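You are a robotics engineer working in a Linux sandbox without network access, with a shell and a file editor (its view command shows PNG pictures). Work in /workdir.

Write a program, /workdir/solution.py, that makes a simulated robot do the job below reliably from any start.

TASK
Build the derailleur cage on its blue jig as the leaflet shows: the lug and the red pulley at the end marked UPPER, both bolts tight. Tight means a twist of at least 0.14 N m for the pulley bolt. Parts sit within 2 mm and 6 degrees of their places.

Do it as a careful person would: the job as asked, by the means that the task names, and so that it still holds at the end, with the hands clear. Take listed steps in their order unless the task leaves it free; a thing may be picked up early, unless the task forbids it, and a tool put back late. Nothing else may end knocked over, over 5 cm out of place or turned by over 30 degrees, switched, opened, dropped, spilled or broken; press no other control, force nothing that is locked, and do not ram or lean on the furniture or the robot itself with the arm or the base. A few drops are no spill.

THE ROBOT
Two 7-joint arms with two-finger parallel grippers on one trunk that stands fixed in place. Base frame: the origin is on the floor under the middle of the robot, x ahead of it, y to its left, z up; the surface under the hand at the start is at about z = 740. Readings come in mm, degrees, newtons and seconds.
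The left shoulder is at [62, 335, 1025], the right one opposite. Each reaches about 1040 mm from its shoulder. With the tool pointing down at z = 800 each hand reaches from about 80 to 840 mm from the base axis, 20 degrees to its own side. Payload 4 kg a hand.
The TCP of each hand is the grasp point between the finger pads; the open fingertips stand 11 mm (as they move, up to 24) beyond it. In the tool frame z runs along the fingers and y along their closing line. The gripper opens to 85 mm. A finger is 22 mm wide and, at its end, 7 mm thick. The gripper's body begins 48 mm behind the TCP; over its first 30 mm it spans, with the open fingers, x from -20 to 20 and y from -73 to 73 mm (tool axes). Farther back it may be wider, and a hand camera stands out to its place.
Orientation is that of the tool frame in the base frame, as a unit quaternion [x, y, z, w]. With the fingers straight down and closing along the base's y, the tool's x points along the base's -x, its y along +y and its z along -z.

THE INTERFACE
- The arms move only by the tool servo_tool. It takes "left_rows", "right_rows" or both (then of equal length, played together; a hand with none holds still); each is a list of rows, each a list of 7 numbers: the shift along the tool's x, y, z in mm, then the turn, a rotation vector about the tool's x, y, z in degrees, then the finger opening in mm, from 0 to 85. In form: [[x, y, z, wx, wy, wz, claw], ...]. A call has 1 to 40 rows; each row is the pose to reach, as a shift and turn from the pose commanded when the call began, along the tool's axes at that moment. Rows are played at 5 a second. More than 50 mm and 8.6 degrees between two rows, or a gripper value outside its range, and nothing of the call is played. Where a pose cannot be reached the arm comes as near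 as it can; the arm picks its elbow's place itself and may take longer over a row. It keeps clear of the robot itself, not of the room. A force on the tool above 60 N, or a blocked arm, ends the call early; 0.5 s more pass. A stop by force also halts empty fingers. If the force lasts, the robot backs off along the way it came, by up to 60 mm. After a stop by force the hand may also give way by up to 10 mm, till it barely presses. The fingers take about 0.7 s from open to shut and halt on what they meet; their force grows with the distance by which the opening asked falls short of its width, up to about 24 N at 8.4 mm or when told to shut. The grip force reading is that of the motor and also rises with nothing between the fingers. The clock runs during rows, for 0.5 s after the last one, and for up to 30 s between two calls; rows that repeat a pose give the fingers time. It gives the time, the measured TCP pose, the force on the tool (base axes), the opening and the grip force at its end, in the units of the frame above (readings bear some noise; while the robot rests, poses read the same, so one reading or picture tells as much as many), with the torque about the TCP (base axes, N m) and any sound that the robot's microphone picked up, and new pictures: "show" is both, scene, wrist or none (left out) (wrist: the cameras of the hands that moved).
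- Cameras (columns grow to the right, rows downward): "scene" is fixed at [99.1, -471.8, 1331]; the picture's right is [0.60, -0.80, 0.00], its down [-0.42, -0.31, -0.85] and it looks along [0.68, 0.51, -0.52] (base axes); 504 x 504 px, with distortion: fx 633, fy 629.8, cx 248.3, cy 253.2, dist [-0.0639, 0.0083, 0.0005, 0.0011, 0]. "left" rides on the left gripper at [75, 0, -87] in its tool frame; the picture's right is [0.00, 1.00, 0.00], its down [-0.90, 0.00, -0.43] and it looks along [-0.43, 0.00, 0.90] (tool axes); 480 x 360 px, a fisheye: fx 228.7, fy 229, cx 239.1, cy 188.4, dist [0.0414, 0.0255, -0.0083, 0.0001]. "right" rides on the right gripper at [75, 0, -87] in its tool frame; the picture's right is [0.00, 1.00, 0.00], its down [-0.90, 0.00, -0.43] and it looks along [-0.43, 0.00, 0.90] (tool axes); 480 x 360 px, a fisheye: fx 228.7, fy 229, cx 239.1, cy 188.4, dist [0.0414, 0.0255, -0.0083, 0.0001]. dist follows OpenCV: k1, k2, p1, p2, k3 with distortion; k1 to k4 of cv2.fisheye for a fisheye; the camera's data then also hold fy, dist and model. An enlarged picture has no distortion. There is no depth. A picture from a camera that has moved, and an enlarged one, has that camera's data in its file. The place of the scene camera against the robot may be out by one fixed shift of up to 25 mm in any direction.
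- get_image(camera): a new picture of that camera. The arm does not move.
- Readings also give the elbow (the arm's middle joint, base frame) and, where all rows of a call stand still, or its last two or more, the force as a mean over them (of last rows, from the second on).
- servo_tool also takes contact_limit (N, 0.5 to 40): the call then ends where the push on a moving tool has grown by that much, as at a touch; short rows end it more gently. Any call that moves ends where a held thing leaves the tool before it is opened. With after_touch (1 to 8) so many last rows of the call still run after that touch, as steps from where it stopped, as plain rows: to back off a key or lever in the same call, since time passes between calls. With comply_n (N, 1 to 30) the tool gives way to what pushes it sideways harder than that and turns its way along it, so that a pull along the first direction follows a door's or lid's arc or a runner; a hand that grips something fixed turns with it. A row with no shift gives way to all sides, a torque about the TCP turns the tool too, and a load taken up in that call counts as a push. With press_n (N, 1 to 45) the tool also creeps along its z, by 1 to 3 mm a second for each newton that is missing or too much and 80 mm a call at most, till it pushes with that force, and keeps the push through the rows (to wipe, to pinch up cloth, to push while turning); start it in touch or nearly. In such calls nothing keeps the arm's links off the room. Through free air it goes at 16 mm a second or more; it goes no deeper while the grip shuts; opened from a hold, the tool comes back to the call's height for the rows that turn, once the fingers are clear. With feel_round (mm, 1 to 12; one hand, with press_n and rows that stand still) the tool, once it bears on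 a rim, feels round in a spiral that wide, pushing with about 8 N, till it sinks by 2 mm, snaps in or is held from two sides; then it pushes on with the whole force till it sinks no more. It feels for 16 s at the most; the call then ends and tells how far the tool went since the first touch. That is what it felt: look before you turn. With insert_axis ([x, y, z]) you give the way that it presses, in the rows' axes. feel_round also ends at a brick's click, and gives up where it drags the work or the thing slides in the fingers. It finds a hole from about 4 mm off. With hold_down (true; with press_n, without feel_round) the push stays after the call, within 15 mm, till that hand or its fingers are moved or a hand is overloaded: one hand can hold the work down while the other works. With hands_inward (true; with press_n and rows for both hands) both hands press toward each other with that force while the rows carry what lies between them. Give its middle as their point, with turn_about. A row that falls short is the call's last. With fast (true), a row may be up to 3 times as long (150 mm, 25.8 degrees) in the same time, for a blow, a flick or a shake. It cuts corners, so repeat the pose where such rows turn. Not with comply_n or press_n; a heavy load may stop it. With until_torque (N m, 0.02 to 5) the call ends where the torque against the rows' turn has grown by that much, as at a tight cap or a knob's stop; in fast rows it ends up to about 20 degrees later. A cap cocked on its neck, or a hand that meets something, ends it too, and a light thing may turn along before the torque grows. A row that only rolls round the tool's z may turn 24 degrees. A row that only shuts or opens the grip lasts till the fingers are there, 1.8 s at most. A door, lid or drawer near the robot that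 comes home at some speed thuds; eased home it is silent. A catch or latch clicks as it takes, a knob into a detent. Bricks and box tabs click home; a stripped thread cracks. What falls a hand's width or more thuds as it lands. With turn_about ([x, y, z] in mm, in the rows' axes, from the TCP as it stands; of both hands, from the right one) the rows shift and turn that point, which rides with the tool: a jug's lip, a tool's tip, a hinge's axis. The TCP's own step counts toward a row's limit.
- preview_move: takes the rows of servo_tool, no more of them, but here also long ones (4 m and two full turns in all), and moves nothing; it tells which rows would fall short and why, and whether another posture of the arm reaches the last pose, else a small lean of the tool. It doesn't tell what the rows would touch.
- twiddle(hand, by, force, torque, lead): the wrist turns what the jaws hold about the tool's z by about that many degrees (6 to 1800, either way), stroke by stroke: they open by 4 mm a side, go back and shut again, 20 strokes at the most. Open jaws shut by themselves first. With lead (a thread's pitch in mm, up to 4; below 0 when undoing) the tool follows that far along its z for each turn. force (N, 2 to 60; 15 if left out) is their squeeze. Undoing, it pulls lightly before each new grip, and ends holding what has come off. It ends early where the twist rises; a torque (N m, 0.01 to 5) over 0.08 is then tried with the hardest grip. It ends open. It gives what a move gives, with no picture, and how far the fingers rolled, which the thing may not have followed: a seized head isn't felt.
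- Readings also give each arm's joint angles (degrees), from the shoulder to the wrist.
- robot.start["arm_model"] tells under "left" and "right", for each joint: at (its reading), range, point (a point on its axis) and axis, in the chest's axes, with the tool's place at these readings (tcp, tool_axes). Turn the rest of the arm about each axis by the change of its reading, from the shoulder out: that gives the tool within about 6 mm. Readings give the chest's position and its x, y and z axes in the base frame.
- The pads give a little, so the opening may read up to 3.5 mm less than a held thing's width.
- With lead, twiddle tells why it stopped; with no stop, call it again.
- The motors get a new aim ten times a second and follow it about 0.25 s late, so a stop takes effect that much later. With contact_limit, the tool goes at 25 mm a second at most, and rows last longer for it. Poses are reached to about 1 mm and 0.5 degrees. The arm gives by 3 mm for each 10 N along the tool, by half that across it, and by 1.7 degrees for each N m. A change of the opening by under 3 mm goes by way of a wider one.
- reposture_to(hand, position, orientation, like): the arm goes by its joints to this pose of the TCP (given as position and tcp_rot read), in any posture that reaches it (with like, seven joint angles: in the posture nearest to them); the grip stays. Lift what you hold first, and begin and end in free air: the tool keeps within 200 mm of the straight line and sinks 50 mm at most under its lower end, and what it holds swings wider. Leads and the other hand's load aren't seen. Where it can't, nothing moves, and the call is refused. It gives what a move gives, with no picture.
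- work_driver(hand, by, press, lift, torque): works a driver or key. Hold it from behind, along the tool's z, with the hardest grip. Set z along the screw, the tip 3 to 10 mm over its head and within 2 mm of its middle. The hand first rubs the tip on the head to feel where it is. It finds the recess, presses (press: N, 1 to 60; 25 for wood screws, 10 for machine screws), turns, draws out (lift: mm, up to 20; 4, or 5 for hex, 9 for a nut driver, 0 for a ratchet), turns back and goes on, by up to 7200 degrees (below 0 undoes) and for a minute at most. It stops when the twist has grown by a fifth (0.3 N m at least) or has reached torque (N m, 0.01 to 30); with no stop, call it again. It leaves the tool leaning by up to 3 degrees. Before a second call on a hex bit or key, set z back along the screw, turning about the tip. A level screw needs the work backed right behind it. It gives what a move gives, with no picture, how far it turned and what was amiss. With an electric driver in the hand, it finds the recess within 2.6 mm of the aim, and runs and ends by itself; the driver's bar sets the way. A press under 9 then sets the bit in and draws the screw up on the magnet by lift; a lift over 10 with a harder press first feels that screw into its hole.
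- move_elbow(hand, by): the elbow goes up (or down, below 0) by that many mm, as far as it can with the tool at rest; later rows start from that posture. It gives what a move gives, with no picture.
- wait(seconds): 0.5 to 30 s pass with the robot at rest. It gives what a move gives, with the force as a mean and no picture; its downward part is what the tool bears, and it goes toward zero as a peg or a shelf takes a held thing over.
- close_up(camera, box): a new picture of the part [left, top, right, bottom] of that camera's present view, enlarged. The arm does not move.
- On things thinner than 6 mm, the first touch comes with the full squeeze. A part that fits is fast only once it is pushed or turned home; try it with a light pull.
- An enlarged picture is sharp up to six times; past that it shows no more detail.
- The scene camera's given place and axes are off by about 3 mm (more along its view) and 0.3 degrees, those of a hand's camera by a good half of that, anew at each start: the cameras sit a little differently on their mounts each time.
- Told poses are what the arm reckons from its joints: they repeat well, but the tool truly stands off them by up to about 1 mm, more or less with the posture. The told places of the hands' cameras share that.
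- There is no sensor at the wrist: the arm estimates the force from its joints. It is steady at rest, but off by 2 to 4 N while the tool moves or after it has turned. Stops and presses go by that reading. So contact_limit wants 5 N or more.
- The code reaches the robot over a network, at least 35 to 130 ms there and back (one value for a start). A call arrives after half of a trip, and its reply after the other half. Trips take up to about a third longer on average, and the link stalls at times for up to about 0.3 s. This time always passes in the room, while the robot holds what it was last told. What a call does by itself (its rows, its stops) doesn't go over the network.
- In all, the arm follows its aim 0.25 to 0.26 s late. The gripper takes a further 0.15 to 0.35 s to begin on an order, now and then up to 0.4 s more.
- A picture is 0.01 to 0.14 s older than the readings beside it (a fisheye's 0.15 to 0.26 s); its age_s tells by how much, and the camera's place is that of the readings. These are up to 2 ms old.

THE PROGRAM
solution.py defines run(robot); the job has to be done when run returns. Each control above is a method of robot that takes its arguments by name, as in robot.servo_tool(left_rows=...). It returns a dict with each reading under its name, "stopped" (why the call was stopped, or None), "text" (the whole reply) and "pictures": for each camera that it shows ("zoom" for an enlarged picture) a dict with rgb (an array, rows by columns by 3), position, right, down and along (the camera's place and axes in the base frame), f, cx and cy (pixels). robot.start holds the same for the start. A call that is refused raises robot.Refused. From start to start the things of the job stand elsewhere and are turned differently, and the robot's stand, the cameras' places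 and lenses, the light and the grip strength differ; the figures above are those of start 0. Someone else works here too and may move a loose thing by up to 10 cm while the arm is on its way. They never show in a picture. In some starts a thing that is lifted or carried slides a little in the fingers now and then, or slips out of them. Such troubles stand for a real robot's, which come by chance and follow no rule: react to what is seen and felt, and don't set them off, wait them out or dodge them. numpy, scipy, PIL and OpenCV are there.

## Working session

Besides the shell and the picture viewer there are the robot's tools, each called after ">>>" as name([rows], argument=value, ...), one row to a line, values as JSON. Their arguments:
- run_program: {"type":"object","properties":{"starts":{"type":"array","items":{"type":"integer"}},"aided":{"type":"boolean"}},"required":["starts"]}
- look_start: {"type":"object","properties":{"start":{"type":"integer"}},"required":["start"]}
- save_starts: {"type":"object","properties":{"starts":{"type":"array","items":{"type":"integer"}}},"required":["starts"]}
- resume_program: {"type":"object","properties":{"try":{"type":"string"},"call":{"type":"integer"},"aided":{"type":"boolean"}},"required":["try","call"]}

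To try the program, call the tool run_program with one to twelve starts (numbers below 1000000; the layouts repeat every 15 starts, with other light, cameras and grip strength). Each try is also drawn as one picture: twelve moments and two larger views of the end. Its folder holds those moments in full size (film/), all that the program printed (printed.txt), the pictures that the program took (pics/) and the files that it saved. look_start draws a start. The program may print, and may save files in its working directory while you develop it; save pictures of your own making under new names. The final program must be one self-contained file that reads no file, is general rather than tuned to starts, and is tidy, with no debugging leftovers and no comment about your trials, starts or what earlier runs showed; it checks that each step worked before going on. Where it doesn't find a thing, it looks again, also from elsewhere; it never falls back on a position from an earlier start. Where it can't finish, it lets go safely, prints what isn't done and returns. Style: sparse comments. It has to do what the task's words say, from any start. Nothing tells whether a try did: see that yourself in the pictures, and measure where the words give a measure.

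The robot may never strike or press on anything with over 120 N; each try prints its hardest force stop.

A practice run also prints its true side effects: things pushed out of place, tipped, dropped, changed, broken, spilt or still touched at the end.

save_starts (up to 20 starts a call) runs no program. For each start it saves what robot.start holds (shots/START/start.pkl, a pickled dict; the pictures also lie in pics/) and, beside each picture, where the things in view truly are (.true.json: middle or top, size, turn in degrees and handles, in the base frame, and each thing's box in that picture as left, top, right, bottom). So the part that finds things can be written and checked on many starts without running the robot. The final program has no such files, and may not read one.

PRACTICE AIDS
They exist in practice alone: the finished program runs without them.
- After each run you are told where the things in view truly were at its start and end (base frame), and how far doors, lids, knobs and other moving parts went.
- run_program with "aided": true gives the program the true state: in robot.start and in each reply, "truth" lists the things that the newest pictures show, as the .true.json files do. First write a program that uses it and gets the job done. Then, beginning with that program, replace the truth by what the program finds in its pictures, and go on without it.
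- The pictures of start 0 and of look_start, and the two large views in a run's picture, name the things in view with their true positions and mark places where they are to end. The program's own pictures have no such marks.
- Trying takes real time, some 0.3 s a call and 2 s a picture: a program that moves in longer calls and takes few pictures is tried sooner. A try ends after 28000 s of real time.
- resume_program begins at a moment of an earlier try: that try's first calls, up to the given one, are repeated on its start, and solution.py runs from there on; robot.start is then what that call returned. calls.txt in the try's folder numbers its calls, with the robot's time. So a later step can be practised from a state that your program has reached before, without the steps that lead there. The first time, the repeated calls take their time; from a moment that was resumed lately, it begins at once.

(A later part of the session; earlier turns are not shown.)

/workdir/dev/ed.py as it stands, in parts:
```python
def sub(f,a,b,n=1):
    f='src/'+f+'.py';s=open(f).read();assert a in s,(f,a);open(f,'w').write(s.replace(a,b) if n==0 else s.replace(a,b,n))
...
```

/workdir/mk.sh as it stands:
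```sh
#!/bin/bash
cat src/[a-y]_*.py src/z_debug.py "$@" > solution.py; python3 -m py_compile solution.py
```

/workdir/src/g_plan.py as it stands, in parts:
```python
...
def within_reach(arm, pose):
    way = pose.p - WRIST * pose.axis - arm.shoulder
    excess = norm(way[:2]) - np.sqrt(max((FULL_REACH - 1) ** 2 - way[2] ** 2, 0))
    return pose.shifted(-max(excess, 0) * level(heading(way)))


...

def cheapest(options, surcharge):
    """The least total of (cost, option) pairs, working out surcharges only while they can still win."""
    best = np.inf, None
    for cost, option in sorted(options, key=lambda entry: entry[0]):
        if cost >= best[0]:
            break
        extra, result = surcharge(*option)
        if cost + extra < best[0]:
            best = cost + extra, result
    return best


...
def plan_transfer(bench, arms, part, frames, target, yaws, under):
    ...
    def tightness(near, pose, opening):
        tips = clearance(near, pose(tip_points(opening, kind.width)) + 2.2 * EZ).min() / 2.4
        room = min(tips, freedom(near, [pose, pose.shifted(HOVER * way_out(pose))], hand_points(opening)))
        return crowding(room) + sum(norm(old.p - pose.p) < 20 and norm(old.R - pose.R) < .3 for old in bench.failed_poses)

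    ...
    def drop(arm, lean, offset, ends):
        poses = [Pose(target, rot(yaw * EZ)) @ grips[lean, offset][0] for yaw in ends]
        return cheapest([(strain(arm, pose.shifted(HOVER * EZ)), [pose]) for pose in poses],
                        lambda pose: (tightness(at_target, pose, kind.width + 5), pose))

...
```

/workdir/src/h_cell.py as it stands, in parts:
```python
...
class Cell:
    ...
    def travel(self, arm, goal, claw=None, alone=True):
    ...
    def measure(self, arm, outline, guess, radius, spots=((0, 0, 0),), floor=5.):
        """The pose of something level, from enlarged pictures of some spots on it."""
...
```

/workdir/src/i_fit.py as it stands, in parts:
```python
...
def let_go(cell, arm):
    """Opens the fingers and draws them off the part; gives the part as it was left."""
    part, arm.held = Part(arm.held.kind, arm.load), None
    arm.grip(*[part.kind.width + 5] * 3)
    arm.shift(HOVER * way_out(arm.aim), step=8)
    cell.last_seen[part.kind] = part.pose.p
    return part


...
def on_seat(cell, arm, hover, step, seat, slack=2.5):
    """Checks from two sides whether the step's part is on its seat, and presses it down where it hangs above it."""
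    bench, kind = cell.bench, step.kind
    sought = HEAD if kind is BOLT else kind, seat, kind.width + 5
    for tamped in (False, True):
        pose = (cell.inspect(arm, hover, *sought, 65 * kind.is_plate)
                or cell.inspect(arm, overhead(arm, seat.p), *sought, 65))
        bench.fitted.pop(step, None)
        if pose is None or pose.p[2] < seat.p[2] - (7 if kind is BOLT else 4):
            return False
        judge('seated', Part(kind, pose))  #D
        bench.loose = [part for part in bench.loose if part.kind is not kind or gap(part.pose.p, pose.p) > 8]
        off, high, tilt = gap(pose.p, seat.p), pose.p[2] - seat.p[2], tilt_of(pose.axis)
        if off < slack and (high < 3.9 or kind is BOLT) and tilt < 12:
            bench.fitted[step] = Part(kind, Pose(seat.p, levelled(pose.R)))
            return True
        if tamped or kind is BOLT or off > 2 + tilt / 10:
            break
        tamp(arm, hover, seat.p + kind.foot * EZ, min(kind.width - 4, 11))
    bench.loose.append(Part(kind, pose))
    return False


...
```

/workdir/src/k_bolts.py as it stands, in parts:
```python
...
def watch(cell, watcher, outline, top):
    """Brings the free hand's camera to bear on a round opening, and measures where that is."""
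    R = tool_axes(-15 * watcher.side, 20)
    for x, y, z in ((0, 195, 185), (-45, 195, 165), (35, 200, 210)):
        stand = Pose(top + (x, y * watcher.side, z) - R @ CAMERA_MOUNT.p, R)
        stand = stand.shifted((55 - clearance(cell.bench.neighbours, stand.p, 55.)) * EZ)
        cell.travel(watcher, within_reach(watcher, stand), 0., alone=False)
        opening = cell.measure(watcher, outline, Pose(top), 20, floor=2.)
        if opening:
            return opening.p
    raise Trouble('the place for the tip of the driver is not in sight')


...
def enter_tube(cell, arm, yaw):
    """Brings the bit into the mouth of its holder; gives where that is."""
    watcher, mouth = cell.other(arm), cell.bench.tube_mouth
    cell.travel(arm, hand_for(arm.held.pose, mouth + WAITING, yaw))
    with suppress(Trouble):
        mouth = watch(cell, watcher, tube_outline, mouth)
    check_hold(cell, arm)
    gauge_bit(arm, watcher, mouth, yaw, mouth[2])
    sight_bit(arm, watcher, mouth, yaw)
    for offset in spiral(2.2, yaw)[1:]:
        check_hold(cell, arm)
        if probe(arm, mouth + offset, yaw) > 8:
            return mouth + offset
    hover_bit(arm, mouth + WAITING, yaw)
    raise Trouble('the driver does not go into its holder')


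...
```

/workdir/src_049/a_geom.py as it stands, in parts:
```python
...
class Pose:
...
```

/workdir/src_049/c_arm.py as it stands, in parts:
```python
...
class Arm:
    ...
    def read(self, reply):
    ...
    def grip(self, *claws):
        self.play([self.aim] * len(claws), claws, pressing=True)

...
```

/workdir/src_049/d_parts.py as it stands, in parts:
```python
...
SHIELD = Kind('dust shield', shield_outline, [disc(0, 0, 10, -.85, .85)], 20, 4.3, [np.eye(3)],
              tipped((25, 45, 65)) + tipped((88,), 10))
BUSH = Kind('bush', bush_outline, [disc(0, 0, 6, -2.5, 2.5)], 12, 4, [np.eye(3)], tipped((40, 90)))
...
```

```bash
cd /workdir && python3 - <<'E'
exec(open('dev/ed.py').read())
sub('g_plan','''def cheapest(options, surcharge):''','''def release_opening(kind):
    """Fingers that let go of a bush open past the shield under it, so as not to pinch that."""
    return (SHIELD if kind is BUSH else kind).width + 5


def cheapest(options, surcharge):''')
sub('g_plan','tightness(at_target, pose, kind.width + 5)','tightness(at_target, pose, release_opening(kind))')
sub('i_fit','arm.grip(*[part.kind.width + 5] * 3)','arm.grip(*[release_opening(part.kind)] * 3)')
sub('i_fit','seat, kind.width + 5\n','seat, release_opening(kind)\n')
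sub('k_bolts','''(35, 200, 210)):''','''(35, 200, 210), (0, 260, 200)):''')
sub('k_bolts','''        cell.travel(watcher, within_reach(watcher, stand), 0., alone=False)
        opening = cell.measure(watcher, outline, Pose(top), 20, floor=2.)
        if opening:
            return opening.p
''','''        with suppress(Trouble):
            cell.travel(watcher, within_reach(watcher, stand), 0., alone=False)
            opening = cell.measure(watcher, outline, Pose(top), 20, floor=2.)
            if opening:
                return opening.p
''')
E
cat src/h_cell.py src/c_arm.py
```

```text
# ---------------------------------------------------------------- moving about and looking around

FREE_AIR = TABLE + 200
STATIONS = (((-130, 70), (-20, -60)), ((-70, 15), (-70, -125)), ((0, 60), (-140, -90)), ((-50, 70), (-90, -80)),
            ((-140, 20), (-10, -70)))


class Cell:
    """The robot at its bench."""

    def __init__(self, robot):
        self.arms = [Arm(robot, name) for name in ('left', 'right')]
        self.bench = self.plan = None
        self.last_seen, self.mistaken, self.moved_aside = {}, [], set()
        self.stations, self.stowing_yaw = cycle(STATIONS), 0.

    def other(self, arm):
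        return self.arms[arm is self.arms[0]]

    def nearest_arm(self, point, bias):
        """The bias favours the arm that is at work already."""
        return min(self.arms, key=lambda arm: gap(arm.shoulder, point) + bias * arm.parked)

    def travel(self, arm, goal, claw=None, alone=True):
        if alone:
            self.park(self.other(arm))
        if arm.twisted and not arm.held and gap(arm.aim.p, goal.p) > 90 and goal.p[2] < FREE_AIR:
            self.travel(arm, overhead(arm, at_height((3 * arm.aim.p + arm.shoulder) / 4, FREE_AIR)), alone=False)
        claw = arm.claw if claw is None else claw
        load = [arm.held.pose(arm.held.kind.hull[::3])] if arm.held else []
        poses = route(self.bench, arm, goal, max(claw, arm.opening), load)
        arm.parked = False
        if claw > arm.claw + 12 and arm.aim.p[2] < TABLE + 110:
            arm.move(*poses[:len(poses) // 2 + 1])
            poses = poses[len(poses) // 2:]
        arrived = arm.move(*poses, claw=claw, settle=2)
        if arm.held:
            check_hold(self, arm)
        if not arrived and not arm.move(goal, settle=2, contact_limit=12):
            raise Trouble(f'the {arm.name} hand did not get where it was sent')
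        if arm.twisted and not arm.held and goal.p[2] >= FREE_AIR:
            arm.untwist()

    def park(self, arm):
        if not arm.parked:
            self.travel(arm, Pose((400, self.bench.jig.p[1] - 45 + 435 * arm.side, 1010), tool_axes(0)), alone=False)
            arm.parked = True

    def find_bench(self):
        for arm in self.arms:
            arm.calibrate()
        for x, y, lean in ((520, 200, 30), (560, 150, 22), (480, 260, 28)):
            views = []
            for arm in self.arms:
                arm.move(Pose((x, y * arm.side, 1010), tool_axes(0, lean)), settle=2)
                if arm.twisted:
                    arm.untwist()
                if not arm.calibrated:
                    arm.calibrate()
                views.append(arm.look())
            keep('bench', views=views)  #D
            self.bench = recognise_bench(views)
            if self.bench:
                return
        raise Trouble('the jig and its trays are not in sight')

    def survey(self, centre, kinds):
        """Looks from two stations for parts of these kinds around a place."""
        bench, centre = self.bench, at_height(centre, TABLE + 10)
        arm = self.nearest_arm(centre, 40)
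        small = not all(kind.is_large for kind in kinds)
        stations = []
        for x, y in next(self.stations):
            eye = centre + (max(x, 390 - centre[0]), y * arm.side, 290)
            poses = [within_reach(arm, Pose(eye - R @ CAMERA_MOUNT.p, R))
                     for R in (tool_axes(0, lean) for lean in (25, 15, 5))]
            self.travel(arm, min(poses, key=lambda pose: max(strain(arm, pose), 2)), WIDE_OPEN)
            tiles = grid((-115, 0, 115), (-115, 0, 115), 0) if small else []
            stations.append([arm.zoom(centre, 170 if small else 140)] + [arm.zoom(centre + tile, 75) for tile in tiles])
        bench.loose = [part for part in bench.loose if part.kind not in kinds or gap(part.pose.p, centre) > 200]
        keep('survey', stations=stations, kinds=[k.name for k in kinds], centre=centre)  #D
        for part in inventory(bench, stations, kinds, self.mistaken):
            bench.loose = [old for old in bench.loose if gap(old.pose.p, part.pose.p) > 5] + [part]
            judge('found', part)  #D
        return [views[0] for views in stations]

    def take_stock(self):
        bench = self.bench
        views = self.survey(bench.plate_tray.p, [INNER, OUTER])
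        bench.plate_tray = fit_slab(views, tray_outline, bench.plate_tray)
        views = self.survey(bench.parts_tray((30, 15, 0)), [PURPLE, RED, SHIELD, BUSH, BOLT])
        bench.parts_tray = fit_slab(views, tray_outline, bench.parts_tray)
        bench.place_fixtures()

    def find(self, kind):
        """The loose parts of a kind; where none is known, it looks until it has one."""
        bench = self.bench
        home = bench.plate_tray if kind.is_plate else bench.parts_tray
        places = [self.last_seen.get(kind, home((60, 15, 0))), bench.jig((0, -50, 0)), bench.jig((0, 110, 0)),
                  home((60, 15, 0)), home((-130, 30, 0)), home((0, 130 * np.sign(home.p[1] - bench.jig.p[1]), 0)),
                  2 * bench.jig.p - home.p]
        for count, place in enumerate(places[:1] + 2 * places):
            if any(part.kind is kind for part in bench.loose):
                break
            if count > len(places):
                self.mistaken = []
            self.survey(place, [kind])
        return [part for part in bench.loose if part.kind is kind]

    def inspect(self, arm, hover, kind, guess, claw, sideways=0):
        """The part's pose, seen from beside the hover pose and from there; None where it is not there."""
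        views = []
        for pose in (side_look(self.bench, arm, hover, guess.p, sideways), hover):
            self.travel(arm, pose, claw)
            views.append(arm.zoom(guess.p, kind.reach + 12))
        score, pose = triangulate(self.bench, views, kind, guess, 7)
        note('inspect', kind.name, pose.p - guess.p, tilt_of(pose.axis), score)  #D
        keep('inspect', views=views, kind=kind.name, guess=guess, fit=pose, score=score)  #D
        return pose if score > LIKELY - .07 else None

    def measure(self, arm, outline, guess, radius, spots=((0, 0, 0),), floor=5.):
        """The pose of something level, from enlarged pictures of some spots on it."""
        views = [arm.zoom(guess(spot), radius) for spot in spots]
        shifts = [slide_search(view, outline, [guess], 5, floor)[0] for view in views]
        pose = guess.shifted(np.mean([found.p - guess.p for _, found in shifts], 0))
        pose, share = fit_pose(colour_sights(views), outline, pose, (3, 3, .01, .01, .01, 2), (1.6, 1., .5, .3, .25))
        note('measure', pose.p, pose.p - guess.p, pose.yaw, np.array([s for s, _ in shifts]), share)  #D
        keep('measure', views=views, outline=outline.__name__, guess=guess, fit=pose)  #D
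        return pose if best_of(shifts)[0] > .3 + floor / 50 else None


# ---------------------------------------------------------------- the hands

WIDE_OPEN = 85.
CAMERA_MOUNT = Pose([75, 0, -87], rot(-25.47 * EY) @ rot(90 * EZ))


def tip_length(opening):
    """How far the fingertips stand beyond the TCP."""
    return np.sqrt(57.2 ** 2 - (opening / 2 - 5.6) ** 2) - 32.6


def gripper_boxes(opening):
    half, tip = opening / 2, tip_length(opening)
    boxes = [((-30, -45, -110), (30, 45, -60)), ((-21, -25, -60), (21, 25, -47))]
    for side in (-1, 1):
        for width, inner, outer, back, front in ((11.2, half + .2, half + 7.5, tip - 38, tip + .2),
                                                 (8, half + 7, half + 15, tip - 38, tip - 6),
                                                 (16, half * .85, half + 24, tip - 55, tip - 38),
                                                 (20, half * .5, half + 30, -60, tip - 55)):
            low, high = sorted((side * inner, side * outer))
            boxes.append(((-width, low, back), (width, high, front)))
    return [(vec(*low), vec(*high)) for low, high in boxes]


def finger_edges(side):
    """Dark-to-light edges of an open finger's pad, in the tool frame."""
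    y, tip, heel, half, corner = 42.84, 11.1, -26.58, 10.92, 4.93
    flat, rim = half - corner, vec(np.cos(.6), 0, np.sin(.6)) * corner
    edges = np.vstack([
        line((-half, y, heel + 2), (-half, y, tip - corner), 24, -EY),
        arc((-flat, y, tip - corner), corner, 6, 0, 90, u=-EX, v=EZ),
        line((-flat, y, tip), (flat, y, tip), 12, EZ),
        line(rim + (flat, y + 1.5, tip - corner), rim + (flat, y + 6, tip - corner), 14, EX),
        line((half, y + 1.74, heel + 1), (half, y + 1.74, tip - corner), 20, EY),
        line((half, y + 6.81, heel + 1), (half, y + 6.81, tip - 14), 14, -EY),
        line((-half, y + .5, heel), (-half, y + 3.5, heel), 10, -EX)])
    return edges * np.tile([1, side, 1], 3)


class Arm:
    def __init__(self, robot, name):
        self.robot, self.name = robot, name
        self.side = 1 if name == 'left' else -1
        model = robot.start['arm_model'][name]
        self.shoulder = Pose(robot.start['chest position'], np.array(robot.start['chest axes']).T)(model['point'][1])
        self.lens = View(robot.start['pictures'][name], CAMERA_MOUNT)
        self.read(robot.start)
        self.told_offset = self.pose.local(robot.start['pictures'][name]['position'])
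        self.aim, self.doubt, self.claw = self.pose, .2, WIDE_OPEN
        self.parked, self.calibrated, self.held = False, False, None

    @staticmethod
    def yaw_of(R):
        return wrap(heading(R[:, 1]) + 90)

    @property
    def yaw(self):
        """The commanded yaw, counted on past half a turn as the last joint is wound."""
        wound = -self.side * self.joints[6]
        return wound + wrap(self.yaw_of(self.aim.R) - wound)

    @property
    def load(self):
        """The pose of what the fingers hold."""
        return self.pose @ self.held.pose

    @property
    def twisted(self):
        return abs(self.joints[2]) > 50

    def read(self, reply):
        def value(key):
            return reply[f'{self.name}_{key}']
        self.reply = reply
        self.pose = Pose(value('position'), Rotation.from_quat(value('tcp_rot')).as_matrix())
        self.force, self.torque = vec(*value('contact_force')), vec(*value('ft_torque'))
        self.opening, self.elbow, self.joints = value('opening'), vec(*value('elbow')), vec(*value('joint angles'))
        return reply

    def untwist(self):
        """Brings the elbow back over the line from shoulder to wrist; the hand has to be in free air."""
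        bearing = heading(self.aim.p - self.shoulder)
        like = [-self.side * bearing, 20, 0, 100, 0, 60, float(self.side * (bearing - self.yaw))]
        with suppress(self.robot.Refused):
            self.read(self.robot.reposture_to(hand=self.name, position=self.aim.p.tolist(), like=like,
                                              orientation=Rotation.from_matrix(self.aim.R).as_quat().tolist()))
            self.aim, self.doubt = self.pose, 1.
        note('untwisted', self.name, self.joints)  #D

    def play(self, poses, claws, pressing=False, **options):
        """Rows are relative to the commanded pose, so that is tracked through the scatter of the readings."""
        start = self.aim
        rows = [[*map(float, start.local(pose.p)), *map(float, turn_of(start.R.T @ pose.R)), float(claw)]
                for pose, claw in zip(poses, claws)]
        reply = self.read(self.robot.servo_tool(**{f'{self.name}_rows': np.round(rows, 4).tolist()}, **options))
        self.aim, self.claw = poses[-1], claws[-1]
        self.doubt += (norm(self.aim.p - start.p) / 200) ** 2 + .01
        if reply['stopped'] and 'press_n' not in options:
            way = unit(self.aim.p - start.p)
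            self.aim = self.aim.shifted(way * (way @ (self.pose.p - self.aim.p)))
        shift, turn = self.pose.p - self.aim.p, turn_of(self.pose.R @ self.aim.R.T)
        if 'press_n' in options or norm(turn) > (4 if pressing else 1.5) or norm(shift) > (8 if pressing else 2):
            self.aim, self.doubt = self.pose, 1.
        elif not pressing and not reply['stopped'] and norm(self.aim.p - start.p) > 1:
            gain = self.doubt = self.doubt / (1 + self.doubt)
            self.aim = self.aim.nudged(np.r_[gain * shift, .3 * turn * (norm(rows[-1][3:6]) > 1)])
        return reply

    def path(self, goals, step):
        poses, at, yaw = [], self.aim, self.yaw
        for goal in goals:
            turn = self.yaw_of(goal.R) - yaw if norm(goal.R - at.R) > 1e-6 else 0.
            first = rot(-yaw * EZ) @ at.R
            swing = turn_of(rot(-(yaw + turn) * EZ) @ goal.R @ first.T)
            count = int(np.ceil(max(norm(goal.p - at.p) / step, np.hypot(turn, norm(swing)) / 7.8, 1e-3)))
            for t in np.arange(1, count + 1) / count:
                poses.append(Pose(at.p + t * (goal.p - at.p), rot((yaw + t * turn) * EZ) @ rot(t * swing) @ first))
            at, yaw = goal, yaw + turn
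        return poses

    def move(self, *goals, claw=None, step=35., settle=0, **options):
        """Goes through the goals; tells whether it arrived."""
        poses = self.path(goals, step) + [goals[-1]] * settle
        while poses:
            count = 1
            while count < min(40, len(poses)) and norm(turn_of(self.aim.R.T @ poses[count].R)) < 165:
                count += 1
            if self.play(poses[:count], [self.claw if claw is None else claw] * count, **options)['stopped']:
                return False
            poses = self.path(poses[count:count + 1], step + 3) + poses[count + 1:]
        return norm(self.pose.p - goals[-1].p) < 2.5

    def shift(self, by, **options):
        return self.move(self.aim.shifted(by), **options)

    def grip(self, *claws):
        self.play([self.aim] * len(claws), claws, pressing=True)

    def view_of(self, picture):
        told = told_pose(picture)
        R = told.R @ CAMERA_MOUNT.R.T
        self.told_offset += .15 * ((told.p - self.pose.p) @ R - self.told_offset)
        hand = Pose(told.p - R @ self.told_offset, R)
        return View(picture, hand @ self.lens.pose, hand, self.opening)

    def look(self):
        return self.view_of(self.robot.get_image(camera=self.name)['pictures'][self.name])

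    def zoom(self, point, radius):
        local = self.pose.local(point)
        half = float(np.clip(radius / norm(local - self.lens.pose.p) * self.lens.f[0], 34, 130))
        middle = np.clip(self.lens.project(local), half, self.lens.size - half)
        box = np.round(np.r_[middle - half, middle + half]).tolist()
        return self.view_of(self.robot.close_up(camera=self.name, box=box)['pictures']['zoom'])

    def calibrate(self):
        """Finds how the camera sits on its mount from the outline of the open fingers."""
        grid = np.stack(np.meshgrid(*[np.arange(-6, 6.1, .5)] * 3), -1).reshape(-1, 3)
        sights, score = [], 0
        for side in (-1, 1):
            view = self.zoom(self.pose([0, 47 * side, -9]), 24)
            view.pose, view.hand = CAMERA_MOUNT, None
            grey = view.rgb.mean(2)
            edges = finger_edges(side)[::2]
            across = 3 * edge_pixels(view, edges)[1]
            pixels, soft = view.project(edges[:, :3] + grid[:, None]), smooth(np.log(grey + 10), 2.5)
            score = score + np.clip(sample(soft, pixels + across) - sample(soft, pixels - across), -.1, .5).mean(1)
            sights.append((view, -smooth(grey, .8)))
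        edges = np.vstack([finger_edges(-1), finger_edges(1)])
        fingers, share = fit_pose(sights, lambda eye: edges, Pose(grid[score.argmax()]),
                                  (3, 3, 3, .2, .2, .2), (.7, .4, .25, .25), 2.5)
        if share > .6:
            self.lens.pose, self.calibrated = fingers.inverse() @ CAMERA_MOUNT, True
        note('calibration', self.name, share, self.lens.pose.p - CAMERA_MOUNT.p, turn_of(fingers.R))  #D
```

```bash
cd /workdir && ./mk.sh dev/none.py && cp -r src src_051
```

```text
(no output)
```

>>> run_program(starts=[87,88,89,90,91,92,93,94,95,96,97,99])

```text
start 87: the program ran to its end; ended at 1000 s after 484 calls; force stops 0; side effects: none; picture: runs/051_start87/film.png
truly, at the start (base frame, mm): outer cage plate middle [651.0, 214.0, 767.0], turned -90.0 degrees; inner cage plate middle [749.0, 215.0, 761.0], turned -99.0 degrees; upper pulley middle [708.0, -115.0, 762.0], turned -90.0 degrees; pulley bush middle [660.0, -115.0, 762.0], turned -90.0 degrees; dust shield middle [626.0, -98.0, 761.0], turned -90.0 degrees; dust shield middle [626.0, -174.0, 761.0], turned -90.0 degrees; lower pulley middle [708.0, -193.0, 762.0], turned -90.0 degrees; pulley bush middle [660.0, -195.0, 762.0], turned -90.0 degrees; dust shield middle [626.0, -136.0, 761.0], turned -90.0 degrees; dust shield middle [626.0, -212.0, 761.0], turned -90.0 degrees; pulley bolt middle [809.0, -24.0, 747.0], turned -154.0 degrees; pulley bolt middle [851.0, -116.0, 747.0], turned 12.0 degrees; nineteen tooth sprocket middle [628.0, -356.0, 788.0], turned 90.0 degrees; seventeen tooth sprocket middle [683.0, -356.0, 784.0], turned 90.0 degrees; hex driver middle [768.0, -203.0, 815.0], turned -90.0 degrees;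 twenty-five tooth sprocket middle [737.0, -357.0, 801.0], turned 90.0 degrees
truly, at the end (base frame, mm): outer cage plate middle [691.0, 35.0, 781.0], turned -90.0 degrees; inner cage plate middle [687.0, 30.0, 787.0], turned -90.0 degrees; upper pulley middle [687.0, 76.0, 781.0], turned -64.0 degrees; pulley bush middle [687.0, 76.0, 781.0], turned -75.0 degrees; dust shield middle [687.0, 76.0, 778.0], turned -75.0 degrees; dust shield middle [687.0, 76.0, 785.0], turned -75.0 degrees; lower pulley middle [688.0, -15.0, 781.0], turned 15.0 degrees; pulley bush middle [688.0, -16.0, 781.0], turned -91.0 degrees; dust shield middle [688.0, -15.0, 778.0], turned -75.0 degrees; dust shield middle [688.0, -16.0, 785.0], turned -74.0 degrees; pulley bolt middle [688.0, 76.0, 787.0], turned -147.0 degrees; pulley bolt middle [688.0, -16.0, 787.0], turned 43.0 degrees; fifteen tooth sprocket middle [628.0, -472.0, 780.0], turned 90.0 degrees; nineteen tooth sprocket middle [628.0, -356.0, 788.0], turned 90.0 degrees; twenty-one tooth sprocket middle [683.0, -472.0, 793.0], turned 90.0 degrees; seventeen tooth sprocket middle [683.0, -356.0, 784.0], turned 90.0 degrees
                                                                                                                                                                                                                                                                                                                                                                                                                                                                                                                                                                                                                                                                                                                                                                                                                                                                                                                                                                                                                                                                                                                                                                                                                                                        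                                                                                                                                                                                                                                                                                                                                                                                                                                                                                                                                                                                                                                                                                                                                                                                                                                                                                                                                                                                                                                                                                                                                                                                                                                                                                                                                          .

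start 88: the program ran to its end; ended at 1081 s after 534 calls; force stops 0; side effects: none; picture: runs/051_start88/film.png
truly, at the start (base frame, mm): outer cage plate middle [651.0, 263.0, 767.0], turned -90.0 degrees; inner cage plate middle [721.0, 266.0, 757.0], turned -90.0 degrees; upper pulley middle [708.0, -65.0, 762.0], turned -90.0 degrees; pulley bush middle [660.0, -65.0, 762.0], turned -90.0 degrees; dust shield middle [626.0, -48.0, 761.0], turned -90.0 degrees; dust shield middle [626.0, -124.0, 761.0], turned -88.0 degrees; lower pulley middle [708.0, -143.0, 762.0], turned -90.0 degrees; pulley bush middle [660.0, -145.0, 762.0], turned -90.0 degrees; dust shield middle [626.0, -86.0, 761.0], turned -90.0 degrees; dust shield middle [626.0, -162.0, 761.0], turned -86.0 degrees; pulley bolt middle [766.0, -2.0, 747.0], turned -118.0 degrees; nineteen tooth sprocket middle [628.0, -307.0, 788.0], turned 90.0 degrees; hex driver middle [768.0, -153.0, 815.0], turned -90.0 degrees; seventeen tooth sprocket middle [683.0, -307.0, 784.0], turned 90.0 degrees; twenty-five tooth sprocket middle [737.0, -307.0, 801.0], turned 90.0 degrees; fifteen tooth sprocket middle [628.0, -422.0, 780.0], turned 90.0 degrees
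truly, at the end (base frame, mm): outer cage plate middle [691.0, 85.0, 781.0], turned -91.0 degrees; inner cage plate middle [688.0, 80.0, 787.0], turned -91.0 degrees; upper pulley middle [689.0, 126.0, 781.0], turned -148.0 degrees; pulley bush middle [689.0, 126.0, 781.0], turned -72.0 degrees; dust shield middle [689.0, 126.0, 778.0], turned -72.0 degrees; dust shield middle [689.0, 126.0, 785.0], turned -59.0 degrees; lower pulley middle [687.0, 34.0, 781.0], turned -71.0 degrees; pulley bush middle [687.0, 34.0, 781.0], turned -90.0 degrees; dust shield middle [687.0, 34.0, 778.0], turned -89.0 degrees; dust shield middle [687.0, 34.0, 785.0], turned -68.0 degrees; pulley bolt middle [689.0, 126.0, 787.0], turned 123.0 degrees; pulley bolt middle [687.0, 34.0, 787.0], turned -116.0 degrees; fifteen tooth sprocket middle [628.0, -422.0, 780.0], turned 90.0 degrees; nineteen tooth sprocket middle [628.0, -307.0, 788.0], turned 90.0 degrees; twenty-one tooth sprocket middle [683.0, -422.0, 793.0], turned 90.0 degrees; seventeen tooth sprocket middle [683.0, -307.0, 784.0], turned 90.0 degrees
                                                                                                                                                                                                                                                                                                                                                                                                                                                                                                                                                                                                                                                                                                                                                                                                                                                                                                                                                                                                                                                                                                                                                                                                                                                                                                                                    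                                                                                                                                                                                                                                                                                                                                                                                                                                                                                                                                                                                                                                                                                                                                                                                                                                                                                                                                                                                                                                                                                                                                                                                                                                                              .

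start 89: the program ran to its end; ended at 1232 s after 639 calls; force stops 0; side effects: none; picture: runs/051_start89/film.png
truly, at the start (base frame, mm): outer cage plate middle [651.0, 164.0, 767.0], turned -90.0 degrees; inner cage plate middle [719.0, 169.0, 756.0], turned -90.0 degrees; upper pulley middle [708.0, -165.0, 762.0], turned -90.0 degrees; pulley bush middle [660.0, -165.0, 762.0], turned -90.0 degrees; dust shield middle [626.0, -148.0, 761.0], turned -90.0 degrees; dust shield middle [626.0, -224.0, 761.0], turned -90.0 degrees; lower pulley middle [708.0, -243.0, 762.0], turned -90.0 degrees; pulley bush middle [660.0, -245.0, 762.0], turned -90.0 degrees; dust shield middle [626.0, -186.0, 761.0], turned -90.0 degrees; dust shield middle [626.0, -262.0, 761.0], turned -90.0 degrees; pulley bolt middle [847.0, -60.0, 747.0], turned -59.0 degrees; nineteen tooth sprocket middle [628.0, -406.0, 788.0], turned 90.0 degrees; seventeen tooth sprocket middle [683.0, -406.0, 784.0], turned 90.0 degrees; fifteen tooth sprocket middle [628.0, -522.0, 780.0], turned 90.0 degrees; hex driver middle [768.0, -253.0, 815.0], turned -90.0 degrees; twenty-five tooth sprocket middle [737.0, -407.0, 801.0], turned 90.0 degrees
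truly, at the end (base frame, mm): outer cage plate middle [691.0, -15.0, 781.0], turned -89.0 degrees; inner cage plate middle [688.0, -19.0, 787.0], turned 91.0 degrees; upper pulley middle [687.0, 27.0, 781.0], turned -48.0 degrees; pulley bush middle [687.0, 26.0, 781.0], turned -74.0 degrees; dust shield middle [687.0, 26.0, 778.0], turned -74.0 degrees; dust shield middle [687.0, 26.0, 785.0], turned -74.0 degrees; lower pulley middle [689.0, -65.0, 781.0], turned 28.0 degrees; pulley bush middle [689.0, -65.0, 781.0], turned -103.0 degrees; dust shield middle [689.0, -65.0, 778.0], turned -85.0 degrees; dust shield middle [689.0, -65.0, 785.0], turned -75.0 degrees; pulley bolt middle [687.0, 26.0, 787.0], turned -49.0 degrees; pulley bolt middle [689.0, -65.0, 787.0], turned -17.0 degrees; fifteen tooth sprocket middle [628.0, -522.0, 780.0], turned 90.0 degrees; nineteen tooth sprocket middle [628.0, -406.0, 788.0], turned 90.0 degrees; twenty-one tooth sprocket middle [683.0, -522.0, 793.0], turned 90.0 degrees; seventeen tooth sprocket middle [683.0, -406.0, 784.0], turned 90.0 degrees
                                                                                                                                                                                                                                                                                                                                                                                                                                                                                                                                                                                                                                                                                                                                                                                                                                                                                                                                                                                                                                                                                                                                                                                                                                                                                                                                     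                                                                                                                                                                                                                                                                                                                                                                                                                                                                                                                                                                                                                                                                                                                                                                                                                                                                                                                                                                                                                                                                                                                                                                                                                                                             .

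start 90: the program ran to its end; ended at 1208 s after 672 calls; force stops 0; side effects: none; picture: runs/051_start90/film.png
truly, at the start (base frame, mm): outer cage plate middle [651.0, 164.0, 767.0], turned -90.0 degrees; inner cage plate middle [739.0, 167.0, 761.0], turned -95.0 degrees; upper pulley middle [708.0, -165.0, 762.0], turned -90.0 degrees; pulley bush middle [660.0, -165.0, 762.0], turned -90.0 degrees; dust shield middle [626.0, -148.0, 761.0], turned -90.0 degrees; dust shield middle [626.0, -224.0, 761.0], turned -90.0 degrees; lower pulley middle [708.0, -243.0, 762.0], turned -90.0 degrees; pulley bush middle [662.0, -192.0, 750.0], turned -94.0 degrees; dust shield middle [626.0, -186.0, 761.0], turned -90.0 degrees; dust shield middle [626.0, -262.0, 761.0], turned -90.0 degrees; pulley bolt middle [808.0, -134.0, 747.0], turned -80.0 degrees; pulley bolt middle [791.0, -205.0, 755.0], turned -70.0 degrees; nineteen tooth sprocket middle [628.0, -406.0, 788.0], turned 90.0 degrees; seventeen tooth sprocket middle [683.0, -406.0, 784.0], turned 90.0 degrees; hex driver middle [768.0, -253.0, 815.0], turned -90.0 degrees; fifteen tooth sprocket middle [628.0, -522.0, 780.0], turned 90.0 degrees
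truly, at the end (base frame, mm): outer cage plate middle [691.0, -15.0, 781.0], turned -91.0 degrees; inner cage plate middle [688.0, -20.0, 787.0], turned -90.0 degrees; upper pulley middle [688.0, 26.0, 781.0], turned -49.0 degrees; pulley bush middle [689.0, 26.0, 781.0], turned -73.0 degrees; dust shield middle [689.0, 26.0, 778.0], turned -73.0 degrees; dust shield middle [688.0, -66.0, 785.0], turned -74.0 degrees; lower pulley middle [688.0, -66.0, 781.0], turned 27.0 degrees; pulley bush middle [688.0, -66.0, 781.0], turned -110.0 degrees; dust shield middle [688.0, -66.0, 778.0], turned -72.0 degrees; dust shield middle [688.0, 26.0, 785.0], turned -59.0 degrees; pulley bolt middle [689.0, 26.0, 787.0], turned -51.0 degrees; pulley bolt middle [687.0, -66.0, 787.0], turned -84.0 degrees; fifteen tooth sprocket middle [628.0, -522.0, 780.0], turned 90.0 degrees; nineteen tooth sprocket middle [628.0, -406.0, 788.0], turned 90.0 degrees; twenty-one tooth sprocket middle [683.0, -522.0, 793.0], turned 90.0 degrees; seventeen tooth sprocket middle [683.0, -406.0, 784.0], turned 90.0 degrees
                                                                                                                                                                                                                                                                                                                                                                                                                                                                                                                                                                                                                                                                                                                                                                                                                                                                                                                                                                                                                                                                                                                                                                                                                                                                                                                                    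                                                                                                                                                                                                                                                                                                                                                                                                                                                                                                                                                                                                                                                                                                                                                                                                                                                                                                                                                                                                                                                                                                                                                                                                                                                              .

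start 91: the program ran to its end; ended at 1047 s after 528 calls; force stops 0; side effects: none; picture: runs/051_start91/film.png
truly, at the start (base frame, mm): outer cage plate middle [551.0, 214.0, 767.0], turned -90.0 degrees; inner cage plate middle [619.0, 219.0, 756.0], turned -90.0 degrees; upper pulley middle [608.0, -115.0, 762.0], turned -90.0 degrees; pulley bush middle [560.0, -115.0, 762.0], turned -90.0 degrees; dust shield middle [526.0, -98.0, 761.0], turned -90.0 degrees; dust shield middle [526.0, -174.0, 761.0], turned -90.0 degrees; lower pulley middle [608.0, -193.0, 762.0], turned -90.0 degrees; pulley bush middle [560.0, -195.0, 762.0], turned -90.0 degrees; dust shield middle [526.0, -136.0, 761.0], turned -90.0 degrees; dust shield middle [527.0, -225.0, 755.0], turned -94.0 degrees; nineteen tooth sprocket middle [528.0, -356.0, 788.0], turned 90.0 degrees; seventeen tooth sprocket middle [583.0, -356.0, 784.0], turned 90.0 degrees; hex driver middle [668.0, -203.0, 815.0], turned -90.0 degrees; twenty-five tooth sprocket middle [637.0, -357.0, 801.0], turned 90.0 degrees; fifteen tooth sprocket middle [528.0, -472.0, 780.0], turned 90.0 degrees; twenty-one tooth sprocket middle [583.0, -472.0, 793.0], turned 90.0 degrees
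truly, at the end (base frame, mm): outer cage plate middle [591.0, 35.0, 781.0], turned -90.0 degrees; inner cage plate middle [588.0, 30.0, 787.0], turned -90.0 degrees; upper pulley middle [588.0, 76.0, 781.0], turned -65.0 degrees; pulley bush middle [588.0, 76.0, 781.0], turned -90.0 degrees; dust shield middle [588.0, 76.0, 778.0], turned -92.0 degrees; dust shield middle [588.0, -15.0, 778.0], turned -76.0 degrees; lower pulley middle [588.0, -16.0, 781.0], turned 27.0 degrees; pulley bush middle [588.0, -16.0, 781.0], turned -92.0 degrees; dust shield middle [588.0, 77.0, 785.0], turned -90.0 degrees; pulley bolt middle [588.0, 76.0, 787.0], turned -76.0 degrees; pulley bolt middle [588.0, -16.0, 787.0], turned 163.0 degrees; fifteen tooth sprocket middle [528.0, -472.0, 780.0], turned 90.0 degrees; nineteen tooth sprocket middle [528.0, -356.0, 788.0], turned 90.0 degrees; twenty-one tooth sprocket middle [583.0, -472.0, 793.0], turned 90.0 degrees; seventeen tooth sprocket middle [583.0, -356.0, 784.0], turned 90.0 degrees; twenty-three tooth sprocket middle [638.0, -472.0, 797.0], turned 90.0 degrees
                                                                                                                                                                                                                                                                                                                                                                                                                                                                                                                                                                                                                                                                                                                                                                                                                                                                                                                                                                                                                                                                                                                                                                                                                                                                                                                       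                                                                                                                                                                                                                                                                                                                                                                                                                                                                                                                                                                                                                                                                                                                                                                                                                                                                                                                                                                                                                                                                                                                                                                                                                                                                           .

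start 92: the program ran to its end; ended at 1071 s after 533 calls; force stops 0; side effects: none; picture: runs/051_start92/film.png
truly, at the start (base frame, mm): outer cage plate middle [551.0, 164.0, 767.0], turned -90.0 degrees; inner cage plate middle [668.0, 163.0, 756.0], turned -90.0 degrees; upper pulley middle [608.0, -165.0, 762.0], turned -90.0 degrees; pulley bush middle [562.0, -177.0, 750.0], turned -92.0 degrees; dust shield middle [526.0, -148.0, 761.0], turned -90.0 degrees; dust shield middle [526.0, -224.0, 761.0], turned -90.0 degrees; lower pulley middle [608.0, -243.0, 762.0], turned -90.0 degrees; pulley bush middle [560.0, -245.0, 762.0], turned -90.0 degrees; dust shield middle [526.0, -186.0, 761.0], turned -90.0 degrees; dust shield middle [526.0, -262.0, 761.0], turned -90.0 degrees; pulley bolt middle [718.0, -55.0, 747.0], turned -84.0 degrees; hex driver middle [668.0, -253.0, 815.0], turned -90.0 degrees; nineteen tooth sprocket middle [528.0, -406.0, 788.0], turned 90.0 degrees; seventeen tooth sprocket middle [583.0, -406.0, 784.0], turned 90.0 degrees; twenty-five tooth sprocket middle [637.0, -407.0, 801.0], turned 90.0 degrees
truly, at the end (base frame, mm): outer cage plate middle [591.0, -15.0, 781.0], turned -91.0 degrees; inner cage plate middle [588.0, -20.0, 787.0], turned 90.0 degrees; upper pulley middle [588.0, 27.0, 781.0], turned -69.0 degrees; dust shield middle [588.0, -66.0, 785.0], turned -75.0 degrees; dust shield middle [588.0, 26.0, 785.0], turned -75.0 degrees; lower pulley middle [588.0, -65.0, 781.0], turned 28.0 degrees; pulley bush middle [589.0, 26.0, 781.0], turned -91.0 degrees; dust shield middle [588.0, 26.0, 778.0], turned -74.0 degrees; dust shield middle [588.0, -66.0, 778.0], turned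 -75.0 degrees; pulley bolt middle [589.0, 26.0, 787.0], turned -99.0 degrees; pulley bolt middle [588.0, -66.0, 787.0], turned -160.0 degrees; fifteen tooth sprocket middle [528.0, -522.0, 780.0], turned 90.0 degrees; nineteen tooth sprocket middle [528.0, -406.0, 788.0], turned 90.0 degrees; twenty-one tooth sprocket middle [583.0, -522.0, 793.0], turned 90.0 degrees; seventeen tooth sprocket middle [583.0, -406.0, 784.0], turned 90.0 degrees; twenty-three tooth sprocket middle [638.0, -522.0, 797.0], turned 90.0 degrees
                                                                                                                                                                                                                                                                                                                                                                                                                                                                                                                                                                                                                                                                                                                                                                                                                                                                                                                                                                                                                                                                                                                                                                                                                                                                                                                                                                                                                                                                                                                                                                                                                                                                                                                                                                                                                                                                                                                                               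                                                                                                                                                                                                                                                                                                                                                                                                                                                                                                                                                                                                                                                   .

start 93: the program ran to its end; ended at 1187 s after 572 calls; force stops 0; side effects: cg driver is still touched; picture: runs/051_start93/film.png
truly, at the start (base frame, mm): outer cage plate middle [651.0, 313.0, 767.0], turned -90.0 degrees; inner cage plate middle [730.0, 314.0, 761.0], turned -94.0 degrees; upper pulley middle [708.0, -15.0, 762.0], turned -90.0 degrees; pulley bush middle [660.0, -15.0, 762.0], turned -90.0 degrees; dust shield middle [626.0, 2.0, 761.0], turned -90.0 degrees; dust shield middle [626.0, -74.0, 761.0], turned -90.0 degrees; lower pulley middle [708.0, -93.0, 762.0], turned -90.0 degrees; pulley bush middle [660.0, -95.0, 762.0], turned -90.0 degrees; dust shield middle [626.0, -36.0, 761.0], turned -90.0 degrees; dust shield middle [626.0, -112.0, 761.0], turned -90.0 degrees; pulley bolt middle [840.0, 62.0, 747.0], turned -108.0 degrees; pulley bolt middle [816.0, -48.0, 747.0], turned 10.0 degrees; nineteen tooth sprocket middle [628.0, -257.0, 788.0], turned 90.0 degrees; seventeen tooth sprocket middle [683.0, -257.0, 784.0], turned 90.0 degrees; fifteen tooth sprocket middle [628.0, -372.0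, 780.0], turned 90.0 degrees; twenty-five tooth sprocket middle [737.0, -257.0, 801.0], turned 90.0 degrees
truly, at the end (base frame, mm): outer cage plate middle [691.0, 135.0, 781.0], turned -90.0 degrees; inner cage plate middle [689.0, 130.0, 787.0], turned 90.0 degrees; upper pulley middle [688.0, 176.0, 781.0], turned -15.0 degrees; pulley bush middle [688.0, 176.0, 781.0], turned -72.0 degrees; dust shield middle [688.0, 176.0, 778.0], turned -72.0 degrees; dust shield middle [688.0, 176.0, 785.0], turned -72.0 degrees; lower pulley middle [689.0, 84.0, 781.0], turned -70.0 degrees; pulley bush middle [689.0, 84.0, 781.0], turned -71.0 degrees; dust shield middle [689.0, 84.0, 778.0], turned -71.0 degrees; dust shield middle [689.0, 84.0, 785.0], turned -60.0 degrees; pulley bolt middle [688.0, 176.0, 787.0], turned -109.0 degrees; hex driver middle [747.0, -98.0, 892.0], turned -54.0 degrees; twenty-five tooth sprocket middle [737.0, -257.0, 801.0], turned 90.0 degrees; twenty-three tooth sprocket middle [738.0, -372.0, 797.0], turned 90.0 degrees; twenty-one tooth sprocket middle [683.0, -372.0, 793.0], turned 90.0 degrees; seventeen tooth sprocket middle [683.0, -257.0, 784.0], turned 90.0 degrees
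                                                                                                                                                                                                                                                                                                                                                                                                                                                                                                                                                                                                                                                                                                                                                                                                                                                                                                                                                                                                                                                                                                                                                                                                                                                                                                                                                                                                                                                                                                                                                                                                                                                                                                                                                                                                                                                                                                                                                                                                                                                                                                                                                                                                                                                                                                                                                                                                                                                                                                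                                                                                                  .

start 94: the program ran to its end; ended at 1237 s after 678 calls; force stops 0; side effects: none; picture: runs/051_start94/film.png
truly, at the start (base frame, mm): outer cage plate middle [601.0, 214.0, 767.0], turned -90.0 degrees; inner cage plate middle [688.0, 215.0, 761.0], turned -94.0 degrees; upper pulley middle [658.0, -115.0, 762.0], turned -90.0 degrees; pulley bush middle [610.0, -137.0, 750.0], turned 91.0 degrees; dust shield middle [576.0, -98.0, 761.0], turned -90.0 degrees; dust shield middle [576.0, -174.0, 761.0], turned -90.0 degrees; lower pulley middle [658.0, -193.0, 762.0], turned -90.0 degrees; pulley bush middle [604.0, -172.0, 750.0], turned 116.0 degrees; dust shield middle [576.0, -136.0, 761.0], turned -90.0 degrees; dust shield middle [582.0, -246.0, 741.0], turned -91.0 degrees; pulley bolt middle [783.0, -42.0, 747.0], turned -128.0 degrees; pulley bolt middle [774.0, -109.0, 747.0], turned -40.0 degrees; nineteen tooth sprocket middle [578.0, -356.0, 788.0], turned 90.0 degrees; hex driver middle [718.0, -203.0, 815.0], turned -90.0 degrees; seventeen tooth sprocket middle [633.0, -356.0, 784.0], turned 90.0 degrees; twenty-five tooth sprocket middle [687.0, -357.0, 801.0], turned 90.0 degrees
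truly, at the end (base frame, mm): outer cage plate middle [641.0, 35.0, 781.0], turned -91.0 degrees; inner cage plate middle [638.0, 30.0, 787.0], turned -91.0 degrees; upper pulley middle [639.0, 76.0, 781.0], turned -65.0 degrees; pulley bush middle [637.0, -16.0, 781.0], turned 178.0 degrees; dust shield middle [637.0, -16.0, 778.0], turned -92.0 degrees; dust shield middle [639.0, 76.0, 778.0], turned -73.0 degrees; lower pulley middle [637.0, -15.0, 781.0], turned 27.0 degrees; pulley bush middle [639.0, 76.0, 781.0], turned 87.0 degrees; dust shield middle [639.0, 76.0, 785.0], turned -75.0 degrees; dust shield middle [637.0, -16.0, 785.0], turned 163.0 degrees; pulley bolt middle [639.0, 76.0, 787.0], turned -130.0 degrees; pulley bolt middle [637.0, -16.0, 787.0], turned 67.0 degrees; fifteen tooth sprocket middle [578.0, -472.0, 780.0], turned 90.0 degrees; nineteen tooth sprocket middle [578.0, -356.0, 788.0], turned 90.0 degrees; twenty-one tooth sprocket middle [633.0, -472.0, 793.0], turned 90.0 degrees; seventeen tooth sprocket middle [633.0, -356.0, 784.0], turned 90.0 degrees
                                                                                                                                                                                                                                                                                                                                                                                                                                                                                                                                                                                                                                                                                                                                                                                                                                                                                                                                                                                                                                                                                                                                                                                                                                                                                                                                        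                                                                                                                                                                                                                                                                                                                                                                                                                                                                                                                                                                                                                                                                                                                                                                                                                                                                                                                                                                                                                                                                                                                                                                                                                                                          .

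start 95: the program ran to its end; ended at 1269 s after 657 calls; force stops 0; side effects: none; picture: runs/051_start95/film.png
truly, at the start (base frame, mm): outer cage plate middle [601.0, 213.0, 767.0], turned -90.0 degrees; inner cage plate middle [709.0, 219.0, 761.0], turned -91.0 degrees; upper pulley middle [658.0, -115.0, 762.0], turned -90.0 degrees; pulley bush middle [611.0, -127.0, 750.0], turned -92.0 degrees; dust shield middle [576.0, -98.0, 761.0], turned -90.0 degrees; dust shield middle [576.0, -174.0, 761.0], turned -90.0 degrees; lower pulley middle [658.0, -193.0, 762.0], turned -90.0 degrees; pulley bush middle [608.0, -161.0, 750.0], turned -88.0 degrees; dust shield middle [576.0, -136.0, 761.0], turned -94.0 degrees; dust shield middle [607.0, -218.0, 749.0], turned -87.0 degrees; pulley bolt middle [802.0, -32.0, 747.0], turned 22.0 degrees; pulley bolt middle [809.0, -121.0, 747.0], turned 97.0 degrees; nineteen tooth sprocket middle [578.0, -357.0, 788.0], turned 90.0 degrees; hex driver middle [718.0, -203.0, 815.0], turned -90.0 degrees; seventeen tooth sprocket middle [633.0, -357.0, 784.0], turned 90.0 degrees; twenty-five tooth sprocket middle [687.0, -357.0, 801.0], turned 90.0 degrees
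truly, at the end (base frame, mm): outer cage plate middle [641.0, 35.0, 781.0], turned -90.0 degrees; inner cage plate middle [638.0, 30.0, 787.0], turned -91.0 degrees; upper pulley middle [639.0, 76.0, 781.0], turned -66.0 degrees; dust shield middle [638.0, -16.0, 778.0], turned -93.0 degrees; dust shield middle [638.0, 76.0, 778.0], turned -73.0 degrees; lower pulley middle [638.0, -16.0, 781.0], turned 29.0 degrees; pulley bush middle [638.0, 76.0, 781.0], turned -73.0 degrees; dust shield middle [638.0, 76.0, 785.0], turned -78.0 degrees; dust shield middle [638.0, -16.0, 785.0], turned -119.0 degrees; pulley bolt middle [638.0, 76.0, 787.0], turned 4.0 degrees; pulley bolt middle [638.0, -16.0, 787.0], turned 129.0 degrees; fifteen tooth sprocket middle [578.0, -472.0, 780.0], turned 90.0 degrees; nineteen tooth sprocket middle [578.0, -357.0, 788.0], turned 90.0 degrees; twenty-one tooth sprocket middle [633.0, -472.0, 793.0], turned 90.0 degrees; seventeen tooth sprocket middle [633.0, -357.0, 784.0], turned 90.0 degrees; twenty-three tooth sprocket middle [688.0, -472.0, 797.0], turned 90.0 degrees
                                                                                                                                                                                                                                                                                                                                                                                                                                                                                                                                                                                                                                                                                                                                                                                                                                                                                                                                                                                                                                                                                                                                                                                                                                                                                                                        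                                                                                                                                                                                                                                                                                                                                                                                                                                                                                                                                                                                                                                                                                                                                                                                                                                                                                                                                                                                                                                                                                                                                                                                                                                                                          .

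start 96: the program ran to its end; ended at 1132 s after 588 calls; force stops 0; side effects: none; picture: runs/051_start96/film.png
truly, at the start (base frame, mm): outer cage plate middle [601.0, 164.0, 767.0], turned -90.0 degrees; inner cage plate middle [690.0, 167.0, 761.0], turned -93.0 degrees; upper pulley middle [658.0, -165.0, 762.0], turned -90.0 degrees; pulley bush middle [610.0, -165.0, 762.0], turned -90.0 degrees; dust shield middle [576.0, -148.0, 761.0], turned -90.0 degrees; dust shield middle [576.0, -224.0, 761.0], turned -90.0 degrees; lower pulley middle [658.0, -243.0, 762.0], turned -90.0 degrees; pulley bush middle [610.0, -245.0, 762.0], turned -90.0 degrees; dust shield middle [576.0, -186.0, 761.0], turned -90.0 degrees; dust shield middle [579.0, -273.0, 756.0], turned -96.0 degrees; pulley bolt middle [734.0, -80.0, 747.0], turned -23.0 degrees; pulley bolt middle [801.0, -179.0, 747.0], turned 130.0 degrees; nineteen tooth sprocket middle [578.0, -406.0, 788.0], turned 90.0 degrees; seventeen tooth sprocket middle [633.0, -406.0, 784.0], turned 90.0 degrees; twenty-five tooth sprocket middle [687.0, -407.0, 801.0], turned 90.0 degrees; fifteen tooth sprocket middle [578.0, -522.0, 780.0], turned 90.0 degrees
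truly, at the end (base frame, mm): outer cage plate middle [641.0, -15.0, 781.0], turned -90.0 degrees; inner cage plate middle [638.0, -20.0, 787.0], turned -90.0 degrees; upper pulley middle [638.0, 26.0, 781.0], turned -48.0 degrees; pulley bush middle [638.0, 26.0, 781.0], turned -71.0 degrees; dust shield middle [638.0, 26.0, 785.0], turned -71.0 degrees; dust shield middle [638.0, 26.0, 778.0], turned -71.0 degrees; lower pulley middle [639.0, -66.0, 781.0], turned 27.0 degrees; pulley bush middle [639.0, -66.0, 781.0], turned -90.0 degrees; dust shield middle [638.0, -66.0, 778.0], turned -71.0 degrees; pulley bolt middle [638.0, 26.0, 787.0], turned -22.0 degrees; pulley bolt middle [638.0, -66.0, 787.0], turned 162.0 degrees; fifteen tooth sprocket middle [578.0, -522.0, 780.0], turned 90.0 degrees; nineteen tooth sprocket middle [578.0, -406.0, 788.0], turned 90.0 degrees; twenty-one tooth sprocket middle [633.0, -522.0, 793.0], turned 90.0 degrees; seventeen tooth sprocket middle [633.0, -406.0, 784.0], turned 90.0 degrees; twenty-three tooth sprocket middle [688.0, -522.0, 797.0], turned 90.0 degrees
                                                                                                                                                                                                                                                                                                                                                                                                                                                                                                                                                                                                                                                                                                                                                                                                                                                                                                                                                                                                                                                                                                                                                                                                                                                                                                                     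                                                                                                                                                                                                                                                                                                                                                                                                                                                                                                                                                                                                                                                                                                                                                                                                                                                                                                                                                                                                                                                                                                                                                                                                                                                                             .

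start 97: the program ran to its end; ended at 1274 s after 677 calls; force stops 0; side effects: none; picture: runs/051_start97/film.png
truly, at the start (base frame, mm): outer cage plate middle [601.0, 214.0, 767.0], turned -90.0 degrees; inner cage plate middle [693.0, 215.0, 761.0], turned -90.0 degrees; upper pulley middle [658.0, -115.0, 762.0], turned -90.0 degrees; pulley bush middle [711.0, -111.0, 750.0], turned -90.0 degrees; dust shield middle [576.0, -98.0, 761.0], turned -90.0 degrees; dust shield middle [576.0, -174.0, 761.0], turned -90.0 degrees; lower pulley middle [658.0, -193.0, 762.0], turned -90.0 degrees; pulley bush middle [610.0, -195.0, 762.0], turned -90.0 degrees; dust shield middle [576.0, -136.0, 761.0], turned -90.0 degrees; dust shield middle [576.0, -212.0, 761.0], turned -90.0 degrees; pulley bolt middle [678.0, -60.0, 747.0], turned 88.0 degrees; pulley bolt middle [806.0, -116.0, 747.0], turned 100.0 degrees; nineteen tooth sprocket middle [578.0, -356.0, 788.0], turned 90.0 degrees; seventeen tooth sprocket middle [633.0, -356.0, 784.0], turned 90.0 degrees; hex driver middle [718.0, -203.0, 815.0], turned -90.0 degrees; twenty-five tooth sprocket middle [687.0, -357.0, 801.0], turned 90.0 degrees
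truly, at the end (base frame, mm): outer cage plate middle [641.0, 34.0, 781.0], turned -90.0 degrees; inner cage plate middle [639.0, 30.0, 787.0], turned -90.0 degrees; upper pulley middle [637.0, 76.0, 781.0], turned -67.0 degrees; pulley bush middle [639.0, -16.0, 781.0], turned -89.0 degrees; dust shield middle [638.0, 76.0, 785.0], turned -90.0 degrees; dust shield middle [639.0, -16.0, 778.0], turned -72.0 degrees; lower pulley middle [639.0, -16.0, 781.0], turned 25.0 degrees; pulley bush middle [638.0, 76.0, 781.0], turned -90.0 degrees; dust shield middle [638.0, -16.0, 785.0], turned -76.0 degrees; dust shield middle [638.0, 76.0, 778.0], turned -74.0 degrees; pulley bolt middle [638.0, 76.0, 787.0], turned 106.0 degrees; pulley bolt middle [638.0, -16.0, 787.0], turned 36.0 degrees; fifteen tooth sprocket middle [578.0, -472.0, 780.0], turned 90.0 degrees; nineteen tooth sprocket middle [578.0, -356.0, 788.0], turned 90.0 degrees; twenty-one tooth sprocket middle [633.0, -472.0, 793.0], turned 90.0 degrees; seventeen tooth sprocket middle [633.0, -356.0, 784.0], turned 90.0 degrees
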